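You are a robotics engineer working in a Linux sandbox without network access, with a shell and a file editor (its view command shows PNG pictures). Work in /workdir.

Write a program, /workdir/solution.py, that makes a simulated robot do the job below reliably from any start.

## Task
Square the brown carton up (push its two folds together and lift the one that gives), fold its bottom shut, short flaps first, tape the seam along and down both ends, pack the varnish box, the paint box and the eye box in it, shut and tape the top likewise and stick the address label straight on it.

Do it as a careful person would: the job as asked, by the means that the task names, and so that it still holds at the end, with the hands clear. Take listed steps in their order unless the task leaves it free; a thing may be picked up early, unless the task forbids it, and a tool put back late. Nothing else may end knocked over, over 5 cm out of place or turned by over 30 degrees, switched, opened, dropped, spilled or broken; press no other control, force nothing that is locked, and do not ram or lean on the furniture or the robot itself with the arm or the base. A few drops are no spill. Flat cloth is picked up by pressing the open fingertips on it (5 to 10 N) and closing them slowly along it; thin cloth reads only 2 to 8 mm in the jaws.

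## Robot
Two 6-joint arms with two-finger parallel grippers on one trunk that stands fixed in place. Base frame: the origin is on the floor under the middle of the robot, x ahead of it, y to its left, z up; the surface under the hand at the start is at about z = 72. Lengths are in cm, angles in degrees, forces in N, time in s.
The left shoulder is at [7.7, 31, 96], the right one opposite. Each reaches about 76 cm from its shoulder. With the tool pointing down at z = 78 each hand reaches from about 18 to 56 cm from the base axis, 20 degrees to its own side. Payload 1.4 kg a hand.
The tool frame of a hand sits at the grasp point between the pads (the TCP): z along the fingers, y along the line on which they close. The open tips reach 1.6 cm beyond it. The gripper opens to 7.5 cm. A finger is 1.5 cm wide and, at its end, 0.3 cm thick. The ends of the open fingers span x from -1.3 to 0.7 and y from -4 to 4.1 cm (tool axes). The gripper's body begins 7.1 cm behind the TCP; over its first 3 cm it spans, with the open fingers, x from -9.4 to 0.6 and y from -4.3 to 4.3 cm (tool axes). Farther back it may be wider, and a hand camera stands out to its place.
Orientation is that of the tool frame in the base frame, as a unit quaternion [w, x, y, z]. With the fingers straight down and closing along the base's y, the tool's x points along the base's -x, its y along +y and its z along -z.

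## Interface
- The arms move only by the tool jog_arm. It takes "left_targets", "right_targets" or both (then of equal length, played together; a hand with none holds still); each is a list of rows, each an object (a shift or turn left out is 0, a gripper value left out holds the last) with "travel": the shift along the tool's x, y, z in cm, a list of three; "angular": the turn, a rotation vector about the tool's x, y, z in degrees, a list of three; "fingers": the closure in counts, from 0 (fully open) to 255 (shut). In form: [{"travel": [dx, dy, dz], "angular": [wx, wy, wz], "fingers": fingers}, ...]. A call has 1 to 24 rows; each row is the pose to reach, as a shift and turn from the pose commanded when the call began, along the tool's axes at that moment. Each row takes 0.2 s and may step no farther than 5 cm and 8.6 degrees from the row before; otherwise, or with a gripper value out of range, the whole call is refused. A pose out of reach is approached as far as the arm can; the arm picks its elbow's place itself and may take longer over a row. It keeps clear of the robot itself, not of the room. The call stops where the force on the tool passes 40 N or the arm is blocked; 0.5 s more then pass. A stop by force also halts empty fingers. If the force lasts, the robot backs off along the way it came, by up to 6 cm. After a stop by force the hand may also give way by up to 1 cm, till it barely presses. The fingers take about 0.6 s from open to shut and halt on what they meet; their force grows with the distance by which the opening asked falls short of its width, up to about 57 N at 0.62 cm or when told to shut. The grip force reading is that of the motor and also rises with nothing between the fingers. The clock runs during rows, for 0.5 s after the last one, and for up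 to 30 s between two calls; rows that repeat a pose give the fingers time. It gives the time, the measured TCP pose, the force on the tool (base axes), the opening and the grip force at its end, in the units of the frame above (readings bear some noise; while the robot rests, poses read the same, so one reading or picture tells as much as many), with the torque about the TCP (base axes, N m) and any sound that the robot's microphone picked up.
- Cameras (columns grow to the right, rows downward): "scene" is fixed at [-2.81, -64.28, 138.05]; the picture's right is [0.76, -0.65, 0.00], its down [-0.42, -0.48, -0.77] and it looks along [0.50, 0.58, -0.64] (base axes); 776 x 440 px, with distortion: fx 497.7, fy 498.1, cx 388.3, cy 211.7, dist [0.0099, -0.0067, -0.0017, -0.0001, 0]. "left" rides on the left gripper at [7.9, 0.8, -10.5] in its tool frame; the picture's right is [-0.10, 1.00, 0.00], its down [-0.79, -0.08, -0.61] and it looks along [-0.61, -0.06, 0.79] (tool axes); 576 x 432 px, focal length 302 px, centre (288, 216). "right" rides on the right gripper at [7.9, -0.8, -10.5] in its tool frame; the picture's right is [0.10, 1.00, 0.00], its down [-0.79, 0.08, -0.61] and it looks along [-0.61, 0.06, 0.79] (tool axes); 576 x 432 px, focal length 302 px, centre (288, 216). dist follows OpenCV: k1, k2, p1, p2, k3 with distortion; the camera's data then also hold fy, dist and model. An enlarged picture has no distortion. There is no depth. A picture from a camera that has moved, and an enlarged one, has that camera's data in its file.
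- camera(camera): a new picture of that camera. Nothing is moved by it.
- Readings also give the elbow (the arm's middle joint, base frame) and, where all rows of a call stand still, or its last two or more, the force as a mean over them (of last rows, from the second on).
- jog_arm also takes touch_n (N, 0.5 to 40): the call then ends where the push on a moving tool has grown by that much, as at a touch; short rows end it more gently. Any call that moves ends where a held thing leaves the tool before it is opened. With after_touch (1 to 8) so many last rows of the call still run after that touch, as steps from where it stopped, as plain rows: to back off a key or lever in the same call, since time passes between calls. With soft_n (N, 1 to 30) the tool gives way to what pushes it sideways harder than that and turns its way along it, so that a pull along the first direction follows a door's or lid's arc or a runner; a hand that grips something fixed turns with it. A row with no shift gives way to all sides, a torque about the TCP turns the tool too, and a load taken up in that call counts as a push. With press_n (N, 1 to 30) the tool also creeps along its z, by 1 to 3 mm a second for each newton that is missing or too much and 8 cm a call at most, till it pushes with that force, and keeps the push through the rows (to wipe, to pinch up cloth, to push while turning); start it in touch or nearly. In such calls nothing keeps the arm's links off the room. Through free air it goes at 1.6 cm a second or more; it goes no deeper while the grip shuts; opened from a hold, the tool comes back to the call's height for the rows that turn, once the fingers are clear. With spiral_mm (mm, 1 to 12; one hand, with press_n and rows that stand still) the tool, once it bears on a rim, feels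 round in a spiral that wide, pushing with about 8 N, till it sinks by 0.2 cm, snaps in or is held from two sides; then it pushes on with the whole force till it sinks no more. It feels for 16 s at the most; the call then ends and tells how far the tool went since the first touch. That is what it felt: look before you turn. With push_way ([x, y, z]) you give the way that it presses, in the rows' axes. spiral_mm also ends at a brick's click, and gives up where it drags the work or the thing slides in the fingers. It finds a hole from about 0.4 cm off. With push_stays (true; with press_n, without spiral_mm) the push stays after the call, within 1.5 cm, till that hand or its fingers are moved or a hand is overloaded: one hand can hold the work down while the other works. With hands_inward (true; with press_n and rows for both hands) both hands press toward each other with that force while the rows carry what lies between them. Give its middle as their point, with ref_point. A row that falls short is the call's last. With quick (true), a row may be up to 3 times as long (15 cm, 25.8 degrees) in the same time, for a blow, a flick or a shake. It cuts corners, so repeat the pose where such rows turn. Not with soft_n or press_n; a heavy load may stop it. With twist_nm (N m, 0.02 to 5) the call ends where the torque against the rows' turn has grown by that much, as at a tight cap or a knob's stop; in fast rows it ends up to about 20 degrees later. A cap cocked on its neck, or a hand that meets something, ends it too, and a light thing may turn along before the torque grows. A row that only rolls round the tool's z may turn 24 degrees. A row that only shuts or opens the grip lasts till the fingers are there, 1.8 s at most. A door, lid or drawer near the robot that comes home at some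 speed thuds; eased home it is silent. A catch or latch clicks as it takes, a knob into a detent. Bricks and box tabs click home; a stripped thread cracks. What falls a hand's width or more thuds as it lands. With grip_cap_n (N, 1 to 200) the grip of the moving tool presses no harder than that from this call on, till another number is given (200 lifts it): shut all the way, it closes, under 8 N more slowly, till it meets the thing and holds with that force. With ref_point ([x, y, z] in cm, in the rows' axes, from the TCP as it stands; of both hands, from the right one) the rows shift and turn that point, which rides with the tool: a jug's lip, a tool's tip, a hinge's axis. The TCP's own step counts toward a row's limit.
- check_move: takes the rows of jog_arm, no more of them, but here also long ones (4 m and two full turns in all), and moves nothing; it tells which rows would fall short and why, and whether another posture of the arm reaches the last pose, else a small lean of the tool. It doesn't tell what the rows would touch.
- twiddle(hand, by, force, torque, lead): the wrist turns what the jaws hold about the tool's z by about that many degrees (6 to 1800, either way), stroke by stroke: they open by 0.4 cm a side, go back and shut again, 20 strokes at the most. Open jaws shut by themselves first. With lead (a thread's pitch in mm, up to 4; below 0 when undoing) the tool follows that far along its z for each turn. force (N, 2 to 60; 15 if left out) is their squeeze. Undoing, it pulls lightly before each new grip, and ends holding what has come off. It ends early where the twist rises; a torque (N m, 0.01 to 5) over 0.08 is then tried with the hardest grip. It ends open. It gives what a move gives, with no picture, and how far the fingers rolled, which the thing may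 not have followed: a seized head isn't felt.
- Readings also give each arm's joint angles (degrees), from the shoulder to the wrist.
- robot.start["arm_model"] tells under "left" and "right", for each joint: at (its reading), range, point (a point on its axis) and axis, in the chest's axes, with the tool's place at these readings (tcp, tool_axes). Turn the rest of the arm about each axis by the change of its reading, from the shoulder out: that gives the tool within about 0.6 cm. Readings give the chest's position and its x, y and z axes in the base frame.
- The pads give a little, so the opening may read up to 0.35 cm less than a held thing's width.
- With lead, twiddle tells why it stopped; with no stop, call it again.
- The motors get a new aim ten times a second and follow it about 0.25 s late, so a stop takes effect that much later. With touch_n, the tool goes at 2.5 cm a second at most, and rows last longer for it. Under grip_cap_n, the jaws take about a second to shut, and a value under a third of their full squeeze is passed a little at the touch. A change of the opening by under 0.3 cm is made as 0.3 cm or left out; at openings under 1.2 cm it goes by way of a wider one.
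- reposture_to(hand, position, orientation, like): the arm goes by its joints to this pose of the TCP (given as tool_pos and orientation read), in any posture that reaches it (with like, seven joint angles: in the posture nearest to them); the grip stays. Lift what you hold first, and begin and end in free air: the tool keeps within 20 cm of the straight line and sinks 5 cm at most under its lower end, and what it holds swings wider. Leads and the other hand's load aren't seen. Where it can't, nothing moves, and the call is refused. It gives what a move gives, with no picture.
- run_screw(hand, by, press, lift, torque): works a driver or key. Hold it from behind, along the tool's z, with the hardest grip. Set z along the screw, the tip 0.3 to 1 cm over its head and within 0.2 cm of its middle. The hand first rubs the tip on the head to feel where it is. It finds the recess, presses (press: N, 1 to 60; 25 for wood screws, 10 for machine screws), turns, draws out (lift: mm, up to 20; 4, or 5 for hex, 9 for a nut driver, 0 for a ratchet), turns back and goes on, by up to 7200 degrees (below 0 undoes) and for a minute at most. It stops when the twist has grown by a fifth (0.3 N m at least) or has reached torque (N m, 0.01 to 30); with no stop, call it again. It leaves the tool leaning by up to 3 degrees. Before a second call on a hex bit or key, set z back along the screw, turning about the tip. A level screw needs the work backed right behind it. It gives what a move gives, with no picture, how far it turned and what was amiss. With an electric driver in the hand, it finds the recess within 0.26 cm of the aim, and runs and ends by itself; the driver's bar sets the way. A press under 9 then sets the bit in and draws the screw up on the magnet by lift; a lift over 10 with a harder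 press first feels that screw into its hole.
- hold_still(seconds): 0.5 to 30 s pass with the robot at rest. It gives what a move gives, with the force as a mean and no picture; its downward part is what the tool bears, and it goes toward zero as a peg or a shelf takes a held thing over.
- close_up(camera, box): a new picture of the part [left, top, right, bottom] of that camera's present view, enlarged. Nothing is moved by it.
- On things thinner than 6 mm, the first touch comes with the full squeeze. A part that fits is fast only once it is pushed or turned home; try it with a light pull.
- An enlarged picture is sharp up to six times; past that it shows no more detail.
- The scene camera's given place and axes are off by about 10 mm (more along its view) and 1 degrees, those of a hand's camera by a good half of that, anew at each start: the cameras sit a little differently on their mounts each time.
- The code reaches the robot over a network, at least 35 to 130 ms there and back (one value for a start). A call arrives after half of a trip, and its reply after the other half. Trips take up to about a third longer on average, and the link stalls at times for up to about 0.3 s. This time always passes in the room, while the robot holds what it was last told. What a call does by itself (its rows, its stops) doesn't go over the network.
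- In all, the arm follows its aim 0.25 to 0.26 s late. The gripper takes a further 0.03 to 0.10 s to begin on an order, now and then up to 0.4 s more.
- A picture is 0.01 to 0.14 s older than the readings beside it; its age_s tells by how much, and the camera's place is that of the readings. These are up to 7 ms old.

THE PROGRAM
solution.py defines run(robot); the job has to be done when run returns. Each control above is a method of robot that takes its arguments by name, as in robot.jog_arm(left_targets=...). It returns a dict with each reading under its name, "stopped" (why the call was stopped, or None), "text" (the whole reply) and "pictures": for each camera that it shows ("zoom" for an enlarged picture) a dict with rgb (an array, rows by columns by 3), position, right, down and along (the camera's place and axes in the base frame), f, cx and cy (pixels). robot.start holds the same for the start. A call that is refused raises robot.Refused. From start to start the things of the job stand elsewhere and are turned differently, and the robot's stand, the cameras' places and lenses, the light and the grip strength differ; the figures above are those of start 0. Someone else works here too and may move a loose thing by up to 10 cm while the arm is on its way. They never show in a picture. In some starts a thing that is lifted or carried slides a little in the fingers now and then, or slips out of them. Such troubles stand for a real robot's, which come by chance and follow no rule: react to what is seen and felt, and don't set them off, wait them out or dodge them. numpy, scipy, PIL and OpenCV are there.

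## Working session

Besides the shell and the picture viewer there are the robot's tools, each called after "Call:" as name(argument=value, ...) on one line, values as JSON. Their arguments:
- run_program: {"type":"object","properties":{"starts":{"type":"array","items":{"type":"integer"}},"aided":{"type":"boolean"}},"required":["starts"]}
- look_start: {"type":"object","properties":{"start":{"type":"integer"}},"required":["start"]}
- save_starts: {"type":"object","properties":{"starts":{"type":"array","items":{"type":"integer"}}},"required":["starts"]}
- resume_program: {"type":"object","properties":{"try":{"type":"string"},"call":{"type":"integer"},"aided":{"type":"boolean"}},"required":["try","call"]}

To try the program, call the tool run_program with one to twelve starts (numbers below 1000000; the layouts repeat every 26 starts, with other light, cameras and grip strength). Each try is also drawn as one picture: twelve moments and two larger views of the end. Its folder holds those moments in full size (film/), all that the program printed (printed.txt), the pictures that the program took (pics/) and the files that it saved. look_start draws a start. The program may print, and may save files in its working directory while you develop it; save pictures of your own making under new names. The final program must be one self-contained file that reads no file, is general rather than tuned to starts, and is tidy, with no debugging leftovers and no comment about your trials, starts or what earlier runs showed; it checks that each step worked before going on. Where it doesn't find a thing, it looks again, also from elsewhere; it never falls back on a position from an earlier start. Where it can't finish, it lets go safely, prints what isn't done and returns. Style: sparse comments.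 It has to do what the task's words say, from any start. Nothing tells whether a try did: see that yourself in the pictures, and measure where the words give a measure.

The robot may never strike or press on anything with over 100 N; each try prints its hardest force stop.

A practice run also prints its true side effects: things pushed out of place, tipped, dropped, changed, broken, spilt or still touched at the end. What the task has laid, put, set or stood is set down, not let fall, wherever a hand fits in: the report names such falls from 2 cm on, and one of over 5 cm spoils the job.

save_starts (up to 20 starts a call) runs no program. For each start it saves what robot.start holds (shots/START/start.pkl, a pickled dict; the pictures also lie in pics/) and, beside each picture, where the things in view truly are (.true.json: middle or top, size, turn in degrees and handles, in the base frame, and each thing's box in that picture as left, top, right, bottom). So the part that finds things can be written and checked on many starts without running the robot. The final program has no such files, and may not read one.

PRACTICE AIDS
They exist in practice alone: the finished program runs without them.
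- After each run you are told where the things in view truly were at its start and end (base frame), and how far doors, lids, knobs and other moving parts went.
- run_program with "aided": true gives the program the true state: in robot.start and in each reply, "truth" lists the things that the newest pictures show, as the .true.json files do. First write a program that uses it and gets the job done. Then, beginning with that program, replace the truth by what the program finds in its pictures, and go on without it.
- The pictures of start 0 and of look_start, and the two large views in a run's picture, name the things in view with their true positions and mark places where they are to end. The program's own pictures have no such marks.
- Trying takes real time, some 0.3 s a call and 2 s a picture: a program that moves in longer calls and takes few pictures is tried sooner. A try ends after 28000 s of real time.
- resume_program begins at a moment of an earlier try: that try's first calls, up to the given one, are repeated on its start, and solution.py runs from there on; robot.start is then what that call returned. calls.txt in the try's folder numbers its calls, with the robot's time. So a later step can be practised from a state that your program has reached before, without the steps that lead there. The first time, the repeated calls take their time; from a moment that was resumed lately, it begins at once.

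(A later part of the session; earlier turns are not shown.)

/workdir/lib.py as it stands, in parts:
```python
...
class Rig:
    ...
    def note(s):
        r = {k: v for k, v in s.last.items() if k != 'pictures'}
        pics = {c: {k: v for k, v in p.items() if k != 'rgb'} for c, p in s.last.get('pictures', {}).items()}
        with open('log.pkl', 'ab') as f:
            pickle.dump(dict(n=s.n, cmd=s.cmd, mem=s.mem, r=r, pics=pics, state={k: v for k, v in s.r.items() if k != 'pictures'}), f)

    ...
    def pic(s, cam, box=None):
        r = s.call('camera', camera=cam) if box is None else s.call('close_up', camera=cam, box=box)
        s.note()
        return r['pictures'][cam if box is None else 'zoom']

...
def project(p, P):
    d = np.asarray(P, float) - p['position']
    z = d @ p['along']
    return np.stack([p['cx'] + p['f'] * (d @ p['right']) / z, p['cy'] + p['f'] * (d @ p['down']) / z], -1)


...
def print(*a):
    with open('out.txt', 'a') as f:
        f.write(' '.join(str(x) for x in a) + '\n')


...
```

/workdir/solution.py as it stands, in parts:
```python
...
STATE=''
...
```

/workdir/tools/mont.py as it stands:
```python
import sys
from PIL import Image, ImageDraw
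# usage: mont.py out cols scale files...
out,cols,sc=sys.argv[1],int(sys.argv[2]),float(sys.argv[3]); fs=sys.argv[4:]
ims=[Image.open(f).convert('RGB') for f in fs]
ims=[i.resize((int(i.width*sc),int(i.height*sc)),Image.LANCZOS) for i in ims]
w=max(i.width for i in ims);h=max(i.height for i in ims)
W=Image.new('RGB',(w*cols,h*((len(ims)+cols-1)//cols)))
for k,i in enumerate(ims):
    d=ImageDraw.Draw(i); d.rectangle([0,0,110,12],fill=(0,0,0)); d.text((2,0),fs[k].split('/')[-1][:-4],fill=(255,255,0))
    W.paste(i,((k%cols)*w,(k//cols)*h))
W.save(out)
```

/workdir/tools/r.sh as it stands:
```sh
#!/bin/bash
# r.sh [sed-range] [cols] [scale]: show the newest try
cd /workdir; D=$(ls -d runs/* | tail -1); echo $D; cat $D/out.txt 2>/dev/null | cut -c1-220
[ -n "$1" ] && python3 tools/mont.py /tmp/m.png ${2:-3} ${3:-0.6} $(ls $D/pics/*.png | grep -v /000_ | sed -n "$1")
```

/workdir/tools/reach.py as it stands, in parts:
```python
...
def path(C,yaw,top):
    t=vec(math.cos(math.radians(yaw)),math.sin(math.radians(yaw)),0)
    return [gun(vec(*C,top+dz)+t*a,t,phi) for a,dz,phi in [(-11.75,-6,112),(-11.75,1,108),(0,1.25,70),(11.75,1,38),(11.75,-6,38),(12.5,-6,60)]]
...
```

Call:
run_program(starts=[25,4,8], aided=true)

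```text
start 25: the program ran to its end; ended at 50 s after 52 calls; force stops 0; side effects: none; picture: runs/025_start25/film.png
truly, at the start (base frame, cm): brown carton middle [38.8, -19.5, 72.2], turned -90.0 degrees; varnish box middle [27.7, -1.8, 74.1], turned -62.0 degrees; brown carton inside top [34.3, -19.5, 79.8], turned -90.0 degrees; paint box middle [38.4, -1.2, 73.6], turned -148.0 degrees; eye box middle [38.5, 21.2, 73.4], turned 71.0 degrees; address label middle [50.3, 7.0, 79.5], turned -90.0 degrees; brown carton left bottom flap middle [30.3, -16.5, 72.8], turned to 0.0 degrees (shut 90.0, open 0.0); brown carton front bottom flap middle [29.9, -19.5, 72.2], turned to 0.0 degrees (shut 90.0, open 0.0); brown carton left wall middle [38.8, -16.5, 72.8], turned to 2.0 degrees (shut 90.0, open 0.0); brown carton back bottom flap middle [29.9, -34.5, 73.1], turned to 0.0 degrees (shut 90.0, open 0.0); brown carton back wall middle [38.8, -34.5, 73.1], turned to 178.0 degrees (shut 90.0, open 0.0); brown carton left top flap middle [47.3, -16.5, 72.8], turned to 0.0 degrees (shut 90.0, open 0.0); brown carton right bottom flap middle [30.3, -37.5, 72.4], turned to -0.0 degrees (shut 90.0, open 0.0); brown carton front top flap middle [47.7, -19.5, 72.2], turned to 0.0 degrees (shut 90.0, open 0.0); brown carton right wall middle [38.8, -37.5, 72.4], turned to 2.0 degrees (shut 90.0, open 0.0); brown carton back top flap middle [47.7, -34.5, 73.1], turned to 0.0 degrees (shut 90.0, open 0.0)
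truly, at the end (base frame, cm): brown carton middle [38.8, -19.5, 72.2], turned -90.0 degrees; varnish box middle [27.7, -1.8, 74.1], turned -62.0 degrees; brown carton inside top [34.3, -19.5, 79.8], turned -90.0 degrees; paint box middle [38.4, -1.2, 73.6], turned -148.0 degrees; eye box middle [38.5, 21.2, 73.4], turned 71.0 degrees; address label middle [50.3, 7.0, 79.5], turned -90.0 degrees; brown carton back wall middle [38.8, -34.5, 73.1], turned to 178.0 degrees (shut 90.0, open 0.0); brown carton back top flap middle [47.7, -34.5, 73.1], turned to 0.0 degrees (shut 90.0, open 0.0); brown carton right wall middle [38.8, -37.5, 72.4], turned to 2.0 degrees (shut 90.0, open 0.0); brown carton right top flap middle [47.3, -37.5, 72.4], turned to -0.0 degrees (shut 90.0, open 0.0); brown carton back bottom flap middle [29.9, -34.5, 73.1], turned to 0.0 degrees (shut 90.0, open 0.0); brown carton left wall middle [38.8, -16.5, 72.8], turned to 2.0 degrees (shut 90.0, open 0.0); brown carton front top flap middle [47.7, -19.5, 72.2], turned to 0.0 degrees (shut 90.0, open 0.0); brown carton left top flap middle [47.3, -16.5, 72.8], turned to 0.0 degrees (shut 90.0, open 0.0); brown carton right bottom flap middle [30.3, -37.5, 72.4], turned to -0.0 degrees (shut 90.0, open 0.0); brown carton front bottom flap middle [29.9, -19.5, 72.2], turned to 0.0 degrees (shut 90.0, open 0.0)
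truly, parts that move: brown carton left bottom flap turns from 90 (shut) to 0 (open) degrees: 0 at the start, 0 to 0 on the way, 0 at the end; brown carton front bottom flap turns from 90 (shut) to 0 (open) degrees: 0 at the start, 0 to 0 on the way, 0 at the end; brown carton left wall turns from 90 (shut) to 0 (open) degrees: 2 at the start, 2 to 2 on the way, 2 at the end; brown carton back bottom flap turns from 90 (shut) to 0 (open) degrees: 0 at the start, 0 to 0 on the way, 0 at the end; brown carton back wall turns from 90 (shut) to 0 (open) degrees: 178 at the start, 178 to 178 on the way, 178 at the end; brown carton left top flap turns from 90 (shut) to 0 (open) degrees: 0 at the start, 0 to 0 on the way, 0 at the end; brown carton right bottom flap turns from 90 (shut) to 0 (open) degrees: -0 at the start, -0 to -0 on the way, -0 at the end; brown carton front top flap turns from 90 (shut) to 0 (open) degrees: 0 at the start, 0 to 0 on the way, 0 at the end

start 4: the program ran to its end; ended at 50 s after 52 calls; force stops 0; side effects: none; picture: runs/025_start4/film.png
truly, at the start (base frame, cm): brown carton middle [38.8, -14.5, 72.2], turned -90.0 degrees; varnish box middle [31.3, 28.8, 74.1], turned 90.0 degrees; brown carton inside top [34.3, -14.5, 79.8], turned -90.0 degrees; paint box middle [27.0, 3.2, 73.6], turned -145.0 degrees; eye box middle [27.3, 19.8, 73.4], turned -170.0 degrees; address label middle [50.3, 12.0, 79.5], turned -90.0 degrees; brown carton left wall middle [38.8, -11.5, 72.8], turned to 2.0 degrees (shut 90.0, open 0.0); brown carton left bottom flap middle [30.3, -11.5, 72.8], turned to 0.0 degrees (shut 90.0, open 0.0); brown carton front bottom flap middle [29.9, -14.5, 72.2], turned to 0.0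 degrees (shut 90.0, open 0.0); brown carton left top flap middle [47.3, -11.5, 72.8], turned to 0.0 degrees (shut 90.0, open 0.0); brown carton back wall middle [38.8, -29.5, 73.1], turned to 178.0 degrees (shut 90.0, open 0.0); brown carton back bottom flap middle [29.9, -29.5, 73.1], turned to 0.0 degrees (shut 90.0, open 0.0); brown carton front top flap middle [47.7, -14.5, 72.2], turned to 0.0 degrees (shut 90.0, open 0.0); brown carton back top flap middle [47.7, -29.5, 73.1], turned to 0.0 degrees (shut 90.0, open 0.0); label feeder middle [52.9, 12.0, 75.7], turned -90.0 degrees; leaflet middle [69.2, -22.0, 85.3], turned -90.0 degrees
truly, at the end (base frame, cm): brown carton middle [38.8, -14.5, 72.2], turned -90.0 degrees; varnish box middle [31.3, 28.8, 74.1], turned 90.0 degrees; brown carton inside top [34.3, -14.5, 79.8], turned -90.0 degrees; paint box middle [27.0, 3.2, 73.6], turned -145.0 degrees; eye box middle [27.3, 19.8, 73.4], turned -170.0 degrees; address label middle [50.3, 12.0, 79.5], turned -90.0 degrees; brown carton back wall middle [38.8, -29.5, 73.1], turned to 178.0 degrees (shut 90.0, open 0.0); brown carton back top flap middle [47.7, -29.5, 73.1], turned to 0.0 degrees (shut 90.0, open 0.0); brown carton back bottom flap middle [29.9, -29.5, 73.1], turned to 0.0 degrees (shut 90.0, open 0.0); label feeder middle [52.9, 12.0, 75.7], turned -90.0 degrees; brown carton left wall middle [38.8, -11.5, 72.8], turned to 2.0 degrees (shut 90.0, open 0.0); brown carton front top flap middle [47.7, -14.5, 72.2], turned to 0.0 degrees (shut 90.0, open 0.0); brown carton front bottom flap middle [29.9, -14.5, 72.2], turned to 0.0 degrees (shut 90.0, open 0.0); leaflet middle [69.2, -22.0, 85.3], turned -90.0 degrees; brown carton left top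 flap middle [47.3, -11.5, 72.8], turned to 0.0 degrees (shut 90.0, open 0.0); brown carton left bottom flap middle [30.3, -11.5, 72.8], turned to 0.0 degrees (shut 90.0, open 0.0)
truly, parts that move: brown carton left wall turns from 90 (shut) to 0 (open) degrees: 2 at the start, 2 to 2 on the way, 2 at the end; brown carton left bottom flap turns from 90 (shut) to 0 (open) degrees: 0 at the start, 0 to 0 on the way, 0 at the end; brown carton front bottom flap turns from 90 (shut) to 0 (open) degrees: 0 at the start, 0 to 0 on the way, 0 at the end; brown carton left top flap turns from 90 (shut) to 0 (open) degrees: 0 at the start, 0 to 0 on the way, 0 at the end; brown carton back wall turns from 90 (shut) to 0 (open) degrees: 178 at the start, 178 to 178 on the way, 178 at the end; brown carton back bottom flap turns from 90 (shut) to 0 (open) degrees: 0 at the start, 0 to 0 on the way, 0 at the end; brown carton front top flap turns from 90 (shut) to 0 (open) degrees: 0 at the start, 0 to 0 on the way, 0 at the end; brown carton back top flap turns from 90 (shut) to 0 (open) degrees: 0 at the start, 0 to 0 on the way, 0 at the end

start 8: the program ran to its end; ended at 53 s after 52 calls; force stops 0; side effects: none; picture: runs/025_start8/film.png
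truly, at the start (base frame, cm): brown carton middle [43.8, -19.5, 72.2], turned -90.0 degrees; varnish box middle [32.3, 3.0, 74.1], turned -90.0 degrees; brown carton inside top [39.3, -19.5, 79.8], turned -90.0 degrees; paint box middle [47.5, 6.6, 73.6], turned 90.0 degrees; eye box middle [30.8, 15.9, 73.4], turned 61.0 degrees; address label middle [55.3, 7.0, 79.5], turned -90.0 degrees; brown carton left bottom flap middle [35.3, -16.5, 72.8], turned to 0.0 degrees (shut 90.0, open 0.0); brown carton front bottom flap middle [34.9, -19.5, 72.2], turned to 0.0 degrees (shut 90.0, open 0.0); brown carton back bottom flap middle [34.9, -34.5, 73.1], turned to 0.0 degrees (shut 90.0, open 0.0); brown carton left wall middle [43.8, -16.5, 72.8], turned to 2.0 degrees (shut 90.0, open 0.0); brown carton back wall middle [43.8, -34.5, 73.1], turned to 178.0 degrees (shut 90.0, open 0.0); gift tray middle [25.3, 55.0, 73.7], turned -90.0 degrees; brown carton left top flap middle [52.3, -16.5, 72.8], turned to 0.0 degrees (shut 90.0, open 0.0); brown carton front top flap middle [52.7, -19.5, 72.2], turned to 0.0 degrees (shut 90.0, open 0.0); folded yellow t-shirt middle [46.5, 54.5, 75.0], turned -89.0 degrees; brown carton back top flap middle [52.7, -34.5, 73.1], turned to 0.0 degrees (shut 90.0, open 0.0)
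truly, at the end (base frame, cm): brown carton middle [43.8, -19.5, 72.2], turned -90.0 degrees; varnish box middle [32.3, 3.0, 74.1], turned -90.0 degrees; brown carton inside top [39.3, -19.5, 79.8], turned -90.0 degrees; paint box middle [47.5, 6.6, 73.6], turned 90.0 degrees; eye box middle [30.8, 15.9, 73.4], turned 61.0 degrees; address label middle [55.3, 7.0, 79.5], turned -90.0 degrees; brown carton back wall middle [43.8, -34.5, 73.1], turned to 178.0 degrees (shut 90.0, open 0.0); brown carton back bottom flap middle [34.9, -34.5, 73.1], turned to 0.0 degrees (shut 90.0, open 0.0); brown carton back top flap middle [52.7, -34.5, 73.1], turned to 0.0 degrees (shut 90.0, open 0.0); brown carton left wall middle [43.8, -16.5, 72.8], turned to 2.0 degrees (shut 90.0, open 0.0); brown carton front bottom flap middle [34.9, -19.5, 72.2], turned to 0.0 degrees (shut 90.0, open 0.0); brown carton left bottom flap middle [35.3, -16.5, 72.8], turned to 0.0 degrees (shut 90.0, open 0.0); brown carton front top flap middle [52.7, -19.5, 72.2], turned to 0.0 degrees (shut 90.0, open 0.0); brown carton left top flap middle [52.3, -16.5, 72.8], turned to 0.0 degrees (shut 90.0, open 0.0); folded yellow t-shirt middle [46.5, 54.5, 75.0], turned -89.0 degrees; leaflet middle [74.2, -27.0, 85.3], turned -90.0 degrees
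truly, parts that move: brown carton left bottom flap turns from 90 (shut) to 0 (open) degrees: 0 at the start, 0 to 0 on the way, 0 at the end; brown carton front bottom flap turns from 90 (shut) to 0 (open) degrees: 0 at the start, 0 to 0 on the way, 0 at the end; brown carton back bottom flap turns from 90 (shut) to 0 (open) degrees: 0 at the start, 0 to 0 on the way, 0 at the end; brown carton left wall turns from 90 (shut) to 0 (open) degrees: 2 at the start, 2 to 2 on the way, 2 at the end; brown carton back wall turns from 90 (shut) to 0 (open) degrees: 178 at the start, 178 to 178 on the way, 178 at the end; brown carton left top flap turns from 90 (shut) to 0 (open) degrees: 0 at the start, 0 to 0 on the way, 0 at the end; brown carton front top flap turns from 90 (shut) to 0 (open) degrees: 0 at the start, 0 to 0 on the way, 0 at the end; brown carton back top flap turns from 90 (shut) to 0 (open) degrees: 0 at the start, 0 to 0 on the way, 0 at the end
```

```bash
cd /workdir; cat > /tmp/a.py <<'E'
import sys; sys.path.insert(0,'tools')
from vt import *
for f in sorted(glob.glob('runs/*/fric.pkl')):
    o=pickle.load(open(f,'rb')); print(f)
    for h in ('left','right'):
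        c=np.array([e[h][0] for e in o]); m=np.array([e[h][1] for e in o]); e=c-m
        for b in range(4):
            s=slice(12*b+1,12*b+12); E=e[s]; dm=np.diff(m,axis=0)[12*b:12*b+11]
            up=np.array([np.median(E[dm[:,j]>.3,j]) for j in range(6)]); dn=np.array([np.median(E[dm[:,j]<-.3,j]) for j in range(6)])
            print(h[0],b,'fric',(up-dn)/2,'bias',(up+dn)/2)
o=pickle.load(open(sorted(glob.glob('runs/*/fric.pkl'))[0],'rb'))
for e in o[24:36]: print(e['left'][0],e['left'][0]-e['left'][1])
E
python3 /tmp/a.py
```

```text
runs/025_start25/fric.pkl
l 0 fric [0.25 0.5  0.63 0.45 0.45 0.35] bias [ 0.19  0.22 -0.16 -0.1   0.13  0.08]
l 1 fric [0.28 0.7  0.72 0.58 0.35 0.37] bias [ 0.02  0.08 -0.19  0.17 -0.09 -0.07]
l 2 fric [0.25 0.88 0.6  0.73 0.3  0.43] bias [ 0.1  -0.05 -0.41  0.24  0.02  0.1 ]
l 3 fric [0.25 0.35 0.73 0.48 0.18 0.45] bias [-0.1   0.34 -0.16 -0.08 -0.02  0.05]
r 0 fric [0.3  0.55 0.6  0.32 0.37 0.28] bias [ 0.09 -0.03 -0.24  0.32  0.05  0.15]
r 1 fric [0.27 0.8  0.55 0.62 0.25 0.37] bias [-0.23  0.03 -0.11 -0.13 -0.09 -0.02]
r 2 fric [0.2  0.92 0.68 0.68 0.37 0.37] bias [ 0.05  0.2  -0.44  0.09  0.04 -0.05]
r 3 fric [0.2  0.15 0.7  0.5  0.25 0.3 ] bias [ 0.2   0.24  0.02 -0.3   0.15  0.1 ]
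runs/025_start4/fric.pkl
l 0 fric [0.3  0.4  0.7  0.4  0.32 0.27] bias [ 0.04  0.12 -0.14  0.05  0.   -0.05]
l 1 fric [0.2  0.88 0.7  0.75 0.4  0.35] bias [ 0.05  0.11 -0.36  0.09  0.06 -0.05]
l 2 fric [0.2  0.85 0.68 0.6  0.35 0.3 ] bias [ 0.15 -0.12 -0.09 -0.08  0.07 -0.03]
l 3 fric [0.15 0.28 0.75 0.57 0.25 0.38] bias [ 0.15  0.11 -0.13  0.02  0.05 -0.02]
r 0 fric [0.25 0.5  0.55 0.43 0.53 0.48] bias [-0.16  0.02  0.06 -0.18 -0.1  -0.15]
r 1 fric [0.3  0.67 0.57 0.52 0.6  0.43] bias [ 0.1   0.01 -0.14  0.07  0.06  0.08]
r 2 fric [0.2  0.9  0.72 0.47 0.52 0.52] bias [ 0.05  0.33 -0.49  0.14  0.14  0.1 ]
r 3 fric [0.4  0.25 0.6  0.6  0.38 0.4 ] bias [ 0.2  -0.06  0.02 -0.    0.33 -0.  ]
runs/025_start8/fric.pkl
l 0 fric [0.37 0.55 0.68 0.45 0.5  0.45] bias [ 0.12 -0.13 -0.11  0.05  0.08  0.08]
l 1 fric [0.22 0.75 0.7  0.6  0.53 0.4 ] bias [ 0.12  0.18 -0.66  0.29  0.03  0.1 ]
l 2 fric [0.25 0.95 0.52 0.45 0.45 0.4 ] bias [ 0.   -0.12  0.01 -0.13 -0.03 -0.03]
l 3 fric [0.2  0.3  0.62 0.57 0.3  0.42] bias [-0.   -0.01  0.09 -0.08  0.    0.08]
r 0 fric [0.3  0.6  0.6  0.35 0.5  0.37] bias [-0.11  0.02 -0.04 -0.1  -0.12 -0.15]
r 1 fric [0.28 0.85 0.7  0.47 0.42 0.4 ] bias [ 0.02  0.08 -0.16 -0.03 -0.07 -0.1 ]
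r 2 fric [0.25 0.92 0.48 0.65 0.45 0.4 ] bias [ 0.1   0.25 -0.34  0.07  0.12  0.17]
r 3 fric [0.25 0.35 0.63 0.5  0.35 0.42] bias [ 0.15  0.14  0.04 -0.2   0.25  0.08]
[ 28.05  33.83  75.09  11.32 115.57  14.17] [ 0.35  0.73 -0.91  0.52  0.17  0.57]
[ 22.05  27.83  81.09   5.32 109.57   8.17] [-0.05 -0.77 -0.01 -0.48 -0.23 -0.13]
[ 28.05  33.83  75.09  11.32 115.57  14.17] [ 0.65  1.13 -1.51  1.32  0.47  0.67]
[ 22.05  27.83  81.09   5.32 109.57   8.17] [-0.15 -1.07  0.39 -0.68 -0.33 -0.33]
[ 25.35  28.83  76.09  10.32 112.87  10.17] [ 0.25 -0.17 -0.31  0.32  0.17  0.17]
[ 26.05  31.83  75.09  10.32 109.57  11.47] [ 0.45  0.83 -1.01  0.52 -0.23  0.57]
[ 26.05  31.13  75.09   7.32 109.57   8.17] [ 0.25  0.23 -1.01  0.02 -0.33 -0.43]
[ 24.75  31.83  79.09   6.32 110.57  10.17] [-0.15  0.83 -0.91  0.72  0.27  0.47]
[ 23.05  31.83  77.09   9.32 114.57  12.17] [-0.05  0.73 -1.61  1.12  0.47  0.67]
[ 24.75  29.83  76.09   7.32 109.57   9.17] [ 0.35 -1.07 -1.01 -0.48 -0.33 -0.23]
[ 23.05  33.83  80.09  10.32 111.57  14.17] [-0.15  0.73  0.49  0.82  0.37  0.47]
[ 25.35  31.83  76.09   8.62 113.57  10.87] [ 0.25 -1.17 -0.11 -0.88  0.17 -0.63]
```

```bash
cd /workdir; mkdir -p src; cat > src/a_kin.py <<'E'
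import math

import cv2
import numpy as np
from scipy.optimize import least_squares
from scipy.spatial.transform import Rotation

X, Y, Z = np.eye(3)
HANDS = ('left', 'right')
SIDE = {'left': 1.0, 'right': -1.0}


class Halt(Exception):
    """A step cannot be finished."""


# ---------------------------------------------------------------- geometry

def vec(*a):
    return np.array(a, float)


def unit(v):
    return np.asarray(v, float) / np.linalg.norm(v)


def rot(axis, deg):
    return cv2.Rodrigues(unit(axis) * math.radians(deg))[0]


def sin(deg):
    return np.sin(np.radians(deg))


def cos(deg):
    return np.cos(np.radians(deg))


def wrap(deg, period=360):
    return (deg + period / 2) % period - period / 2


def heading(v):
    return math.degrees(math.atan2(v[1], v[0]))


def pose(p, R=np.eye(3)):
    T = np.eye(4)
    T[:3, :3], T[:3, 3] = R, p
    return T


def axes(z, x):
    z = unit(z)
    x = unit(x - np.dot(x, z) * z)
    return np.column_stack([x, np.cross(z, x), z])


def inv(T):
    return pose(-T[:3, :3].T @ T[:3, 3], T[:3, :3].T)


def apply(T, P):
    return np.asarray(P, float) @ T[:3, :3].T + T[:3, 3]


def shifted(T, d):
    return pose(T[:3, 3] + d, T[:3, :3])


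def turn_vector(R):
    return Rotation.from_matrix(R).as_rotvec(degrees=True)


def apart(A, B):
    c = (np.trace(A[:3, :3].T @ B[:3, :3]) - 1) / 2
    return np.linalg.norm(A[:3, 3] - B[:3, 3]), math.degrees(math.acos(min(1, max(-1, c))))


def blend(A, B, t):
    w = np.radians(turn_vector(A[:3, :3].T @ B[:3, :3]))
    return pose(A[:3, 3] + t * (B[:3, 3] - A[:3, 3]), A[:3, :3] @ cv2.Rodrigues(w * t)[0])


# -------------------------------------------------------------- kinematics

LOW = vec(-148, -88, 2, -88, 2, -118)
HIGH = vec(173, 118, 175, 88, 178, 118)
HAND0 = np.array([[0, 0, 1.0], [0, 1, 0], [-1, 0, 0]])
WRIST_TO_TCP = vec(4.4, 0, 16.63)
UPPER, FORE = 26.4, math.hypot(24.5, 6)
TIP = vec(0, 0, 1.6)
DOWN = np.diag([-1.0, 1, -1])


def tip_at(p, R):
    return pose(p - R @ TIP, R)


def chain(hand, q):
    """The TCP pose, and a point on each joint's axis with its direction."""
    s = SIDE[hand]
    R1 = rot(Z, -s * q[0])
    p1 = vec(6, 30 * s, 96)
    p2 = p1 + 2 * R1[:, 0]
    p3 = p2 + R1 @ vec(sin(q[1]), 0, cos(q[1])) * UPPER
    p4 = p3 + R1 @ rot(Y, q[1] + q[2] - 90) @ vec(24.5, 0, 6)
    R4 = R1 @ rot(Y, q[1] + q[2] + q[3] - 90)
    p5 = p4 + 7.4 * R4[:, 0]
    R = R4 @ rot(Z, s * (q[4] - 90)) @ rot(X, -s * q[5]) @ HAND0
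    ways = [-s * Z, R1[:, 1], R1[:, 1], R1[:, 1], s * R4[:, 2], -s * R[:, 2]]
    return pose(p5 + R @ WRIST_TO_TCP, R), np.array([p1, p2, p3, p4, p5, p5]), np.array(ways)


def forward(hand, q):
    return chain(hand, q)[0]


def inverse(hand, T):
    """Joint angles, and their least distance from a limit (negative: out of reach)."""
    s = SIDE[hand]
    w = T[:3, 3] - T[:3, :3] @ WRIST_TO_TCP - (6, 30 * s, 96)
    yaw = heading(w)
    M = rot(Z, -yaw) @ T[:3, :3] @ HAND0.T
    pitch, side, roll = math.atan2(-M[2, 0], M[0, 0]), math.asin(min(1, max(-1, M[1, 0]))), math.atan2(-M[1, 2], M[1, 1])
    r, h = math.hypot(w[0], w[1]) - 2 - 7.4 * math.cos(pitch), w[2] + 7.4 * math.sin(pitch)
    d = math.hypot(r, h)
    bend = math.acos(min(1, max(-1, (d * d - UPPER ** 2 - FORE ** 2) / (2 * UPPER * FORE))))
    q2 = math.degrees(math.atan2(r, h) - math.atan2(FORE * math.sin(bend), UPPER + FORE * math.cos(bend)))
    q3 = math.degrees(bend + math.atan2(6, 24.5))
    q = vec(-s * yaw, q2, q3, math.degrees(pitch) - q2 - q3 + 90, 90 + s * math.degrees(side), -s * math.degrees(roll))
    return q, min((q - LOW).min(), (HIGH - q).min(), (UPPER + FORE - 0.3 - d) * 8)


def leverage(hand, q, point):
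    """Joint torques (N m) per newton at a point given in the tool frame."""
    T, at, ways = chain(hand, q)
    return np.cross(ways, apply(T, point) - at) / 100
E
cat > src/b_rig.py <<'E'


# ------------------------------------------------------------------ motion

STIFFNESS = np.radians(vec(80, 80, 80, 10, 10, 10))
NO_FORCE = np.zeros(3)


class Arm:
    """One arm. Its soft joints are commanded ahead by their friction and by the load they are to bear."""

    def __init__(self, hand, reading):
        self.hand = hand
        self.point = TIP
        self.weight, self.weight_at = 0.0, TIP
        self.read(reading)
        self.restart()

    def read(self, reading):
        h = self.hand
        self.at = pose(reading[h + '_tool_pos'], Rotation.from_quat(reading[h + '_orientation'], scalar_first=True).as_matrix())
        self.gap = reading[h + '_finger_gap']

    def restart(self):
        self.aim = self.sent = self.at
        self.force, self.drag = NO_FORCE, np.zeros(6)

    @property
    def q(self):
        return inverse(self.hand, self.aim)[0]

    @property
    def tip(self):
        return apply(self.at, self.point)

    def lead(self, q):
        reach = np.linalg.norm((chain(self.hand, q)[1][4] - (6, 30 * SIDE[self.hand], 0))[:2])
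        friction = vec(0.25, 0.02 * reach, 0.62, 0.5, 0.38, 0.36)
        return friction * self.drag + vec(0, 0.05, -0.2, 0, 0, 0) + leverage(self.hand, q, self.weight_at) @ Z * self.weight / STIFFNESS

    def command(self, T, force):
        q, room = inverse(self.hand, T)
        if room < -1.5:
            raise Halt(f'the {self.hand} hand cannot reach {T[:3, 3].round()}')
        self.drag = np.clip(self.drag + (q - self.q) / 0.12, -1, 1)
        self.aim, self.force = T, force
        q = np.clip(q + self.lead(q) + leverage(self.hand, q, self.point) @ force / STIFFNESS, LOW + 0.3, HIGH - 0.3)
        q[2] = max(q[2], 26)
        return q

    def felt(self):
        """The force that the work point exerts, from how far the joints are held back."""
        q = inverse(self.hand, self.at)[0]
        lag = inverse(self.hand, self.sent)[0] - q - self.lead(q)
        return np.linalg.lstsq(leverage(self.hand, q, self.point) / STIFFNESS[:, None], lag, rcond=None)[0]


class Rig:
    def __init__(self, robot):
        self.robot = robot
        self.arms = {h: Arm(h, robot.start) for h in HANDS}
        self.left, self.right = self.arms['left'], self.arms['right']

    def call(self, name, **args):
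        reply = getattr(self.robot, name)(**args)
        if 'left_tool_pos' in reply:
            for arm in self.arms.values():
                arm.read(reply)
        return reply

    def follow(self, paths, gaps=None, **options):
        """Play equally long lists of (pose, force), a row each. True if nothing stopped them."""
        rows = {h: [inverse(h, self.arms[h].sent)[0]] for h in paths}
        for steps in zip(*paths.values()):
            goal = {h: self.arms[h].command(*step) for h, step in zip(paths, steps)}
            spans = [apart(forward(h, rows[h][-1]), forward(h, goal[h])) for h in paths]
            parts = max(1, *(math.ceil(max(d / 4.3, a / 7.6)) for d, a in spans))
            for h in paths:
                rows[h] += list(np.linspace(rows[h][-1], goal[h], parts + 1)[1:])
        for first in range(1, len(next(iter(rows.values()))), 24):
            args = dict(options)
            for h in paths:
                arm, poses = self.arms[h], [forward(h, q) for q in rows[h][first:first + 24]]
                grip = {'fingers': int(round(255 * (1 - gaps[h] / 7.5)))} if gaps and h in gaps else {}
                args[h + '_targets'] = [dict(travel=D[:3, 3].tolist(), angular=turn_vector(D[:3, :3]).tolist(), **grip)
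                                        for D in (inv(arm.sent) @ T for T in poses)]
                arm.sent = poses[-1]
            if self.call('jog_arm', **args)['stopped']:
                for h in paths:
                    self.arms[h].restart()
                return False
        return True

    def line(self, goals, forces=None, step=2.5, turn=6.0, rest=0, **options):
        """Straight moves, with the forces ramped along them."""
        forces = forces or {}
        count = 1
        for h, T in goals.items():
            d, a = apart(self.arms[h].aim, T)
            count = max(count, math.ceil(max(d / step, a / turn, np.linalg.norm(forces.get(h, NO_FORCE) - self.arms[h].force) / 4)))
        ts = [(i + 1) / count for i in range(count)] + [1] * rest
        return self.follow({h: [(blend(self.arms[h].aim, T, t), self.arms[h].force * (1 - t) + forces.get(h, NO_FORCE) * t) for t in ts]
                            for h, T in goals.items()}, **options)

    def swing(self, goals, **options):
        """Moves that are straight in the joints."""
        ends = {h: (self.arms[h].q, inverse(h, T)[0]) for h, T in goals.items()}
        count = max(math.ceil(max(np.abs(b - a)[:3].max() / 4.5, np.abs(b - a).max() / 7, 1)) for a, b in ends.values())
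        return self.follow({h: [(forward(h, q), NO_FORCE) for q in np.linspace(a, b, count + 1)[1:-1]] + [(goals[h], NO_FORCE)]
                            for h, (a, b) in ends.items()}, **options)

    def grip(self, hand, gap, rows=4, **options):
        arm = self.arms[hand]
        return self.follow({hand: [(arm.aim, arm.force)] * rows}, {hand: gap}, **options)
E
cat > dev.py <<'E'


# ---- development only
import pickle, builtins
np.set_printoptions(precision=2, suppress=True, linewidth=170)


def print(*a):
    with open('out.txt', 'a') as f:
        f.write(' '.join(str(x) for x in a) + '\n')


_Rig = Rig


class Rig(_Rig):
    def __init__(s, robot):
        _Rig.__init__(s, robot)
        s.n, s.mem, s.truth = 0, {}, robot.start.get('truth')
        if STATE:
            st = pickle.loads(bytes.fromhex(STATE))
            s.n, s.mem = st['n'], st['mem']
            for h in HANDS:
                s.arms[h].__dict__.update(st['arms'][h])

    def call(s, name, **k):
        r = _Rig.call(s, name, **k)
        s.n += 1
        if r.get('truth'):
            s.truth = r['truth']
        if r.get('stopped'):
            print('STOP', s.n, r['stopped'][:110])
        s.last = r
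        if name != 'jog_arm':
            s.note()
        return r

    def follow(s, *a, **k):
        ok = _Rig.follow(s, *a, **k)
        s.note()
        return ok

    def note(s):
        r = {k: v for k, v in s.last.items() if k != 'pictures'}
        pics = {c: {k: v for k, v in p.items() if k != 'rgb'} for c, p in s.last.get('pictures', {}).items()}
        with open('log.pkl', 'ab') as f:
            pickle.dump(dict(n=s.n, arms={h: a.__dict__ for h, a in s.arms.items()}, mem=s.mem, r=r, pics=pics), f)

    def pic(s, cam, box=None):
        r = s.call('camera', camera=cam) if box is None else s.call('close_up', camera=cam, box=[float(b) for b in box])
        return r['pictures'][cam if box is None else 'zoom']

    def things(s):
        return {t['name'].replace('brown carton ', ''): t for t in s.truth or []}

    def show(s, tag='', hands=HANDS):
        for h in hands:
            a = s.arms[h]
            print(s.n, tag, h[0], a.tip, 'err', a.tip - apply(a.aim, a.point), turn_vector(a.at[:3, :3] @ a.aim[:3, :3].T).round(1), 'felt', a.felt().round(1), 'gap', a.gap)


def flaps(g, tag='', cam='scene', box=None):
    g.pic(cam, box)
    t = g.things()
    c = t.get('brown carton', {})
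    print(g.n, tag, 'C', c.get('centre'), c.get('yaw'), c.get('tilt'), ' '.join(sorted(('%s=%.0f' % (n.split()[-2][0].upper() + n[0] if 'flap' in n else 'w' + n[0], v['now'])) for n, v in t.items() if 'now' in v and 'back wall' not in n)))


def cam_mount(h):
    s = SIDE[h]
    along = unit([-0.61, -0.06 * s, 0.79])
    return pose(vec(7.9, 0.8 * s, -10.5), axes(along, vec(-0.10 * s, 1, 0)))


def eye_pose(h, eye, target):
    best = None
    R0 = axes(vec(*target) - eye, vec(0.01, 1, 0.02))
    for a in range(0, 360, 10):
        T = pose(eye, R0 @ rot(Z, a)) @ inv(cam_mount(h))
        q, room = inverse(h, T)
        score = min(room, 25) - abs(q[5]) / 20
        if best is None or score > best[0]:
            best = score, T
    return best[1]


def zoom_at(g, cam, P, half):
    p = g.pic(cam)
    d = np.asarray(P, float) - p['position']
    u, v = p['cx'] + p['f'] * (d @ p['right']) / (d @ p['along']), p['cy'] + p['f'] * (d @ p['down']) / (d @ p['along'])
    H, W = p['rgb'].shape[:2]
    hv = half * H / W
    u, v = np.clip(u, half, W - half), np.clip(v, hv, H - hv)
    return g.pic(cam, [u - half, v - hv, u + half, v + hv])


def guarded(f):
    def run(robot):
        try:
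            f(Rig(robot))
        except Halt as e:
            print('HALT', e)
    return run
E
cat > tools/b.py <<'E'
import sys,pickle,glob
# usage: b.py exp.py [try call]
st=''
if len(sys.argv)>2:
    d=glob.glob(f'/workdir/runs/{sys.argv[2]}*')[0]
    f=open(d+'/log.pkl','rb');best=None
    while True:
        try: e=pickle.load(f)
        except EOFError: break
        if e['n']==int(sys.argv[3]): best=e
    arms=best['arms'] if 'arms' in best else {h:dict(aim=T,sent=T) for h,T in best['cmd'].items()}
    st=pickle.dumps(dict(arms=arms,n=best['n'],mem=best['mem'])).hex()
src=''.join(open(f).read() for f in sorted(glob.glob('/workdir/src/*.py')))+f"\nSTATE='{st}'\n"+open('/workdir/dev.py').read()
for p in sys.argv[1].split(','): src+='\n'+open('/workdir/'+p).read()
open('/workdir/solution.py','w').write(src)
compile(src,'s','exec')
E
cat > exp/e1.py <<'E'
def hold_pose(C, hd, h, pitch, out):
    s = SIDE[h]
    R = rot(Z, hd) @ rot(Y, pitch - 90) @ rot(X, -s * (40 if s > 0 else 48)) @ DOWN @ rot(Z, 0 if s > 0 else 90)
    return tip_at(C + rot(Z, hd) @ Y * s * (11.1 + out), R)


def quarter(g, C, hd, lx, lz, bias):
    n = rot(Z, hd) @ Y
    def A(a, out, up=0):
        mid = vec(C[0], C[1], 72 + up + lz * cos(a) + lx * sin(a))
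        off = rot(Z, hd) @ rot(Y, a) @ bias / 2
        return {h: hold_pose(mid - SIDE[h] * off, hd, h, 14 + a if h == 'right' else 60 + a / 3, out) for h in HANDS}
    g.swing({h: hold_pose(vec(C[0], C[1], 72 + 2 * lz + 6), hd, h, 60, 5) for h in HANDS}, gaps=dict(left=0, right=7.5))
    g.line(A(0, 2.5), rest=1); g.show('by')
    g.line(A(0, -1.0), step=1, rest=1); g.show('touch'); flaps(g)
    d = {h: n * (n @ (g.arms[h].tip - apply(A(0, 0)[h], TIP))) for h in HANDS}
    B = lambda a, up: {h: shifted(T, d[h]) for h, T in A(a, 0, up).items()}
    F = {h: -SIDE[h] * n * 9 + 0.6 * Z for h in HANDS}
    g.line(B(0, 0), F, rest=1); g.show('hold'); flaps(g)
    g.line(B(0, 2.5), F, step=1, rest=1); g.show('lift'); flaps(g)
    for a0 in (0, 45):
        P = [B(a, 2.5) for a in np.arange(a0 + 3, a0 + 46, 3)]
        g.follow({h: [(p[h], F[h]) for p in P] for h in HANDS}); flaps(g, a0 + 45); g.show()
    g.line(B(90, -0.7), F, step=1, rest=1); flaps(g)
    g.line(B(90, -0.3), rest=1)
    g.line(A(90, 2.5), step=1); flaps(g)
    g.line({h: hold_pose(vec(C[0], C[1], 98), hd, h, 70, 7) for h in HANDS})


@guarded
def run(g):
    quarter(g, vec(38, -21.1), 1, 12.6, 7.8, 1.3 * Z)
    flaps(g)
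E
python3 tools/b.py exp/e1.py 022 50
```

```text
(no output)
```

Call:
resume_program(try="022_start25", call=50, aided=true)

```text
start 25: the program ran to its end; ended at 70 s after 17 calls; force stops 0; side effects: order carton back top is still touched; picture: runs/026_start25/film.png
truly, at the start (base frame, cm): brown carton middle [38.8, -19.5, 72.2], turned -90.0 degrees; varnish box middle [27.7, -1.8, 74.1], turned -62.0 degrees; brown carton inside top [34.3, -19.5, 79.8], turned -90.0 degrees; paint box middle [38.4, -1.2, 73.6], turned -148.0 degrees; eye box middle [38.5, 21.2, 73.4], turned 71.0 degrees; address label middle [50.3, 7.0, 79.5], turned -90.0 degrees; brown carton left bottom flap middle [30.3, -16.5, 72.8], turned to 0.0 degrees (shut 90.0, open 0.0); brown carton front bottom flap middle [29.9, -19.5, 72.2], turned to 0.0 degrees (shut 90.0, open 0.0); brown carton left wall middle [38.8, -16.5, 72.8], turned to 2.0 degrees (shut 90.0, open 0.0); brown carton back bottom flap middle [29.9, -34.5, 73.1], turned to 0.0 degrees (shut 90.0, open 0.0); brown carton back wall middle [38.8, -34.5, 73.1], turned to 178.0 degrees (shut 90.0, open 0.0); brown carton left top flap middle [47.3, -16.5, 72.8], turned to 0.0 degrees (shut 90.0, open 0.0); brown carton right bottom flap middle [30.3, -37.5, 72.4], turned to -0.0 degrees (shut 90.0, open 0.0); brown carton front top flap middle [47.7, -19.5, 72.2], turned to 0.0 degrees (shut 90.0, open 0.0); brown carton right wall middle [38.8, -37.5, 72.4], turned to 2.0 degrees (shut 90.0, open 0.0); brown carton back top flap middle [47.7, -34.5, 73.1], turned to 0.0 degrees (shut 90.0, open 0.0)
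truly, at the end (base frame, cm): varnish box middle [27.6, 1.0, 74.1], turned -61.0 degrees; paint box middle [37.8, 1.4, 73.6], turned -158.0 degrees; eye box middle [38.5, 21.2, 73.4], turned 71.0 degrees; address label middle [50.3, 7.0, 79.5], turned -90.0 degrees; brown carton back wall middle [34.7, -30.4, 83.9], turned to 131.1 degrees (shut 90.0, open 0.0); brown carton back top flap middle [43.5, -30.4, 83.7], turned to 2.6 degrees (shut 90.0, open 0.0); brown carton right wall middle [34.7, -35.8, 77.6], turned to 48.9 degrees (shut 90.0, open 0.0); brown carton right top flap middle [43.2, -35.8, 77.5], turned to -1.0 degrees (shut 90.0, open 0.0); brown carton left wall middle [34.6, -14.5, 79.1], turned to 48.9 degrees (shut 90.0, open 0.0); brown carton back bottom flap middle [25.8, -30.4, 83.9], turned to 0.2 degrees (shut 90.0, open 0.0); brown carton right bottom flap middle [26.2, -35.8, 77.6], turned to 0.0 degrees (shut 90.0, open 0.0); brown carton left bottom flap middle [26.1, -14.6, 79.1], turned to 1.2 degrees (shut 90.0, open 0.0); brown carton front bottom flap middle [25.7, -19.9, 72.9], turned to 0.9 degrees (shut 90.0, open 0.0); label feeder middle [52.9, 7.0, 75.7], turned -90.0 degrees; red tape gun middle [40.2, -59.6, 74.9], turned 10.0 degrees; leaflet middle [69.2, -27.0, 85.3], turned -90.0 degrees
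truly, parts that move: brown carton left bottom flap turns from 90 (shut) to 0 (open) degrees: 0 at the start, 0 to 1.2 on the way, 1.2 at the end; brown carton front bottom flap turns from 90 (shut) to 0 (open) degrees: 0 at the start, 0 to 1.2 on the way, 0.9 at the end; brown carton left wall turns from 90 (shut) to 0 (open) degrees: 2 at the start, 2 to 129.3 on the way, 48.9 at the end; brown carton back bottom flap turns from 90 (shut) to 0 (open) degrees: 0 at the start, 0 to 0.2 on the way, 0.2 at the end; brown carton back wall turns from 90 (shut) to 0 (open) degrees: 178 at the start, 50.7 to 178 on the way, 131.1 at the end; brown carton left top flap turns from 90 (shut) to 0 (open) degrees: 0 at the start, 0 to 1.2 on the way, 1.2 at the end; brown carton right bottom flap turns from 90 (shut) to 0 (open) degrees: -0 at the start, -0 to -0 on the way, 0 at the end; brown carton front top flap turns from 90 (shut) to 0 (open) degrees: 0 at the start, 0 to 0.1 on the way, 0.1 at the end
```

```bash
cd /workdir; tools/r.sh; python3 tools/mont.py /tmp/m.png 4 0.45 $(ls runs/026*/pics/*scene.png | grep -v /000_)
```

```text
runs/026_start25
52 by l [37.61 -7.33 79.04] err [-0.15  0.17 -0.11] [ 0.2 -0.  -0. ] felt [ 0.  -0.3 -0.4] gap 0.0
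52 by r [ 38.06 -34.46  80.37] err [-0.17  0.24 -0.08] [-0.5 -0.   0.2] felt [-1.7 -0.7  0.7] gap 7.49
53 touch l [ 38.24 -10.04  78.64] err [ 0.41  0.96 -0.51] [1.6 0.2 1.2] felt [ 0.  -2.4 -0.9] gap 0.0
53 touch r [ 38.42 -31.74  80.55] err [ 0.25 -0.54  0.1 ] [-0.7 -0.7 -0.6] felt [ 1.2  2.6 -0.3] gap 7.49
54  C [38.4, -20.0, 72.2] -88.0 0 Bb=0 Bf=0 Bl=1 Br=-0 Tb=0 Tr=-0 wl=92 wr=92
55 hold l [ 38.02 -10.24  79.36] err [ 0.21 -0.19  0.21] [-0.4 -0.9  0.5] felt [-1.  -7.8  1.5] gap 0.0
55 hold r [ 38.28 -31.58  80.21] err [ 0.09  0.16 -0.24] [-0.3  0.2  0.8] felt [4.4 7.9 1.9] gap 7.49
56  C [38.2, -20.0, 72.4] -87.0 1 Bb=0 Bf=0 Bl=1 Br=-0 Tb=0 Tr=-0 wl=93 wr=93
57 lift l [ 38.   -10.09  81.47] err [ 0.19 -0.04 -0.18] [-0.  -0.4  0.5] felt [-1.1 -7.1  2.4] gap 0.0
57 lift r [ 38.16 -31.44  82.65] err [-0.02  0.3  -0.3 ] [-0.6 -0.6  0.3] felt [-6.3  6.6  0.2] gap 7.49
58  C [38.2, -19.9, 74.7] -87.0 1 Bb=0 Bf=0 Bl=1 Br=-0 Tb=0 Tr=-0 wl=92 wr=92
60 45 C [36.5, -21.7, 78.4] -94.0 36 Bb=0 Bf=1 Bl=1 Br=0 Tb=0 Tl=1 Tr=-0 wl=129 wr=129
60  l [ 37.36 -13.55  91.79] err [ 0.01 -3.49  3.33] [-8.  -3.6 -2.8] felt [-0.6 -0.8  0.5] gap 0.0
60  r [ 38.05 -29.88  90.45] err [-0.59  1.85  1.06] [4.8 2.3 0.9] felt [-0.2  1.8 -0. ] gap 7.49
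62 90 C [37.4, -22.6, 72.5] -101.0 4 Bb=0 Bf=1 Bl=1 Br=0 Tb=5 Tr=-0 wl=85 wr=85
62  l [ 37.18 -13.51  90.17] err [ 0.02 -3.44  3.07] [-8.3 -3.7 -2.9] felt [-0.3 -0.1  0.1] gap 0.0
62  r [ 39.63 -29.71  89.2 ] err [0.79 2.02 2.1 ] [ 4.9 -1.1 -0.9] felt [-0.4  2.2 -2.9] gap 7.45
64  C [37.4, -22.6, 72.6] -101.0 5 Bb=0 Bf=1 Bl=1 Br=0 Tb=7 Tr=0 wl=86 wr=86
67  C [34.6, -19.9, 72.8] -90.0 4 Bb=0 Bf=1 Bl=1 Br=0 Tb=3 Tr=-1 wl=49 wr=49
HALT the right hand cannot reach [ 38. -39.  95.]
```

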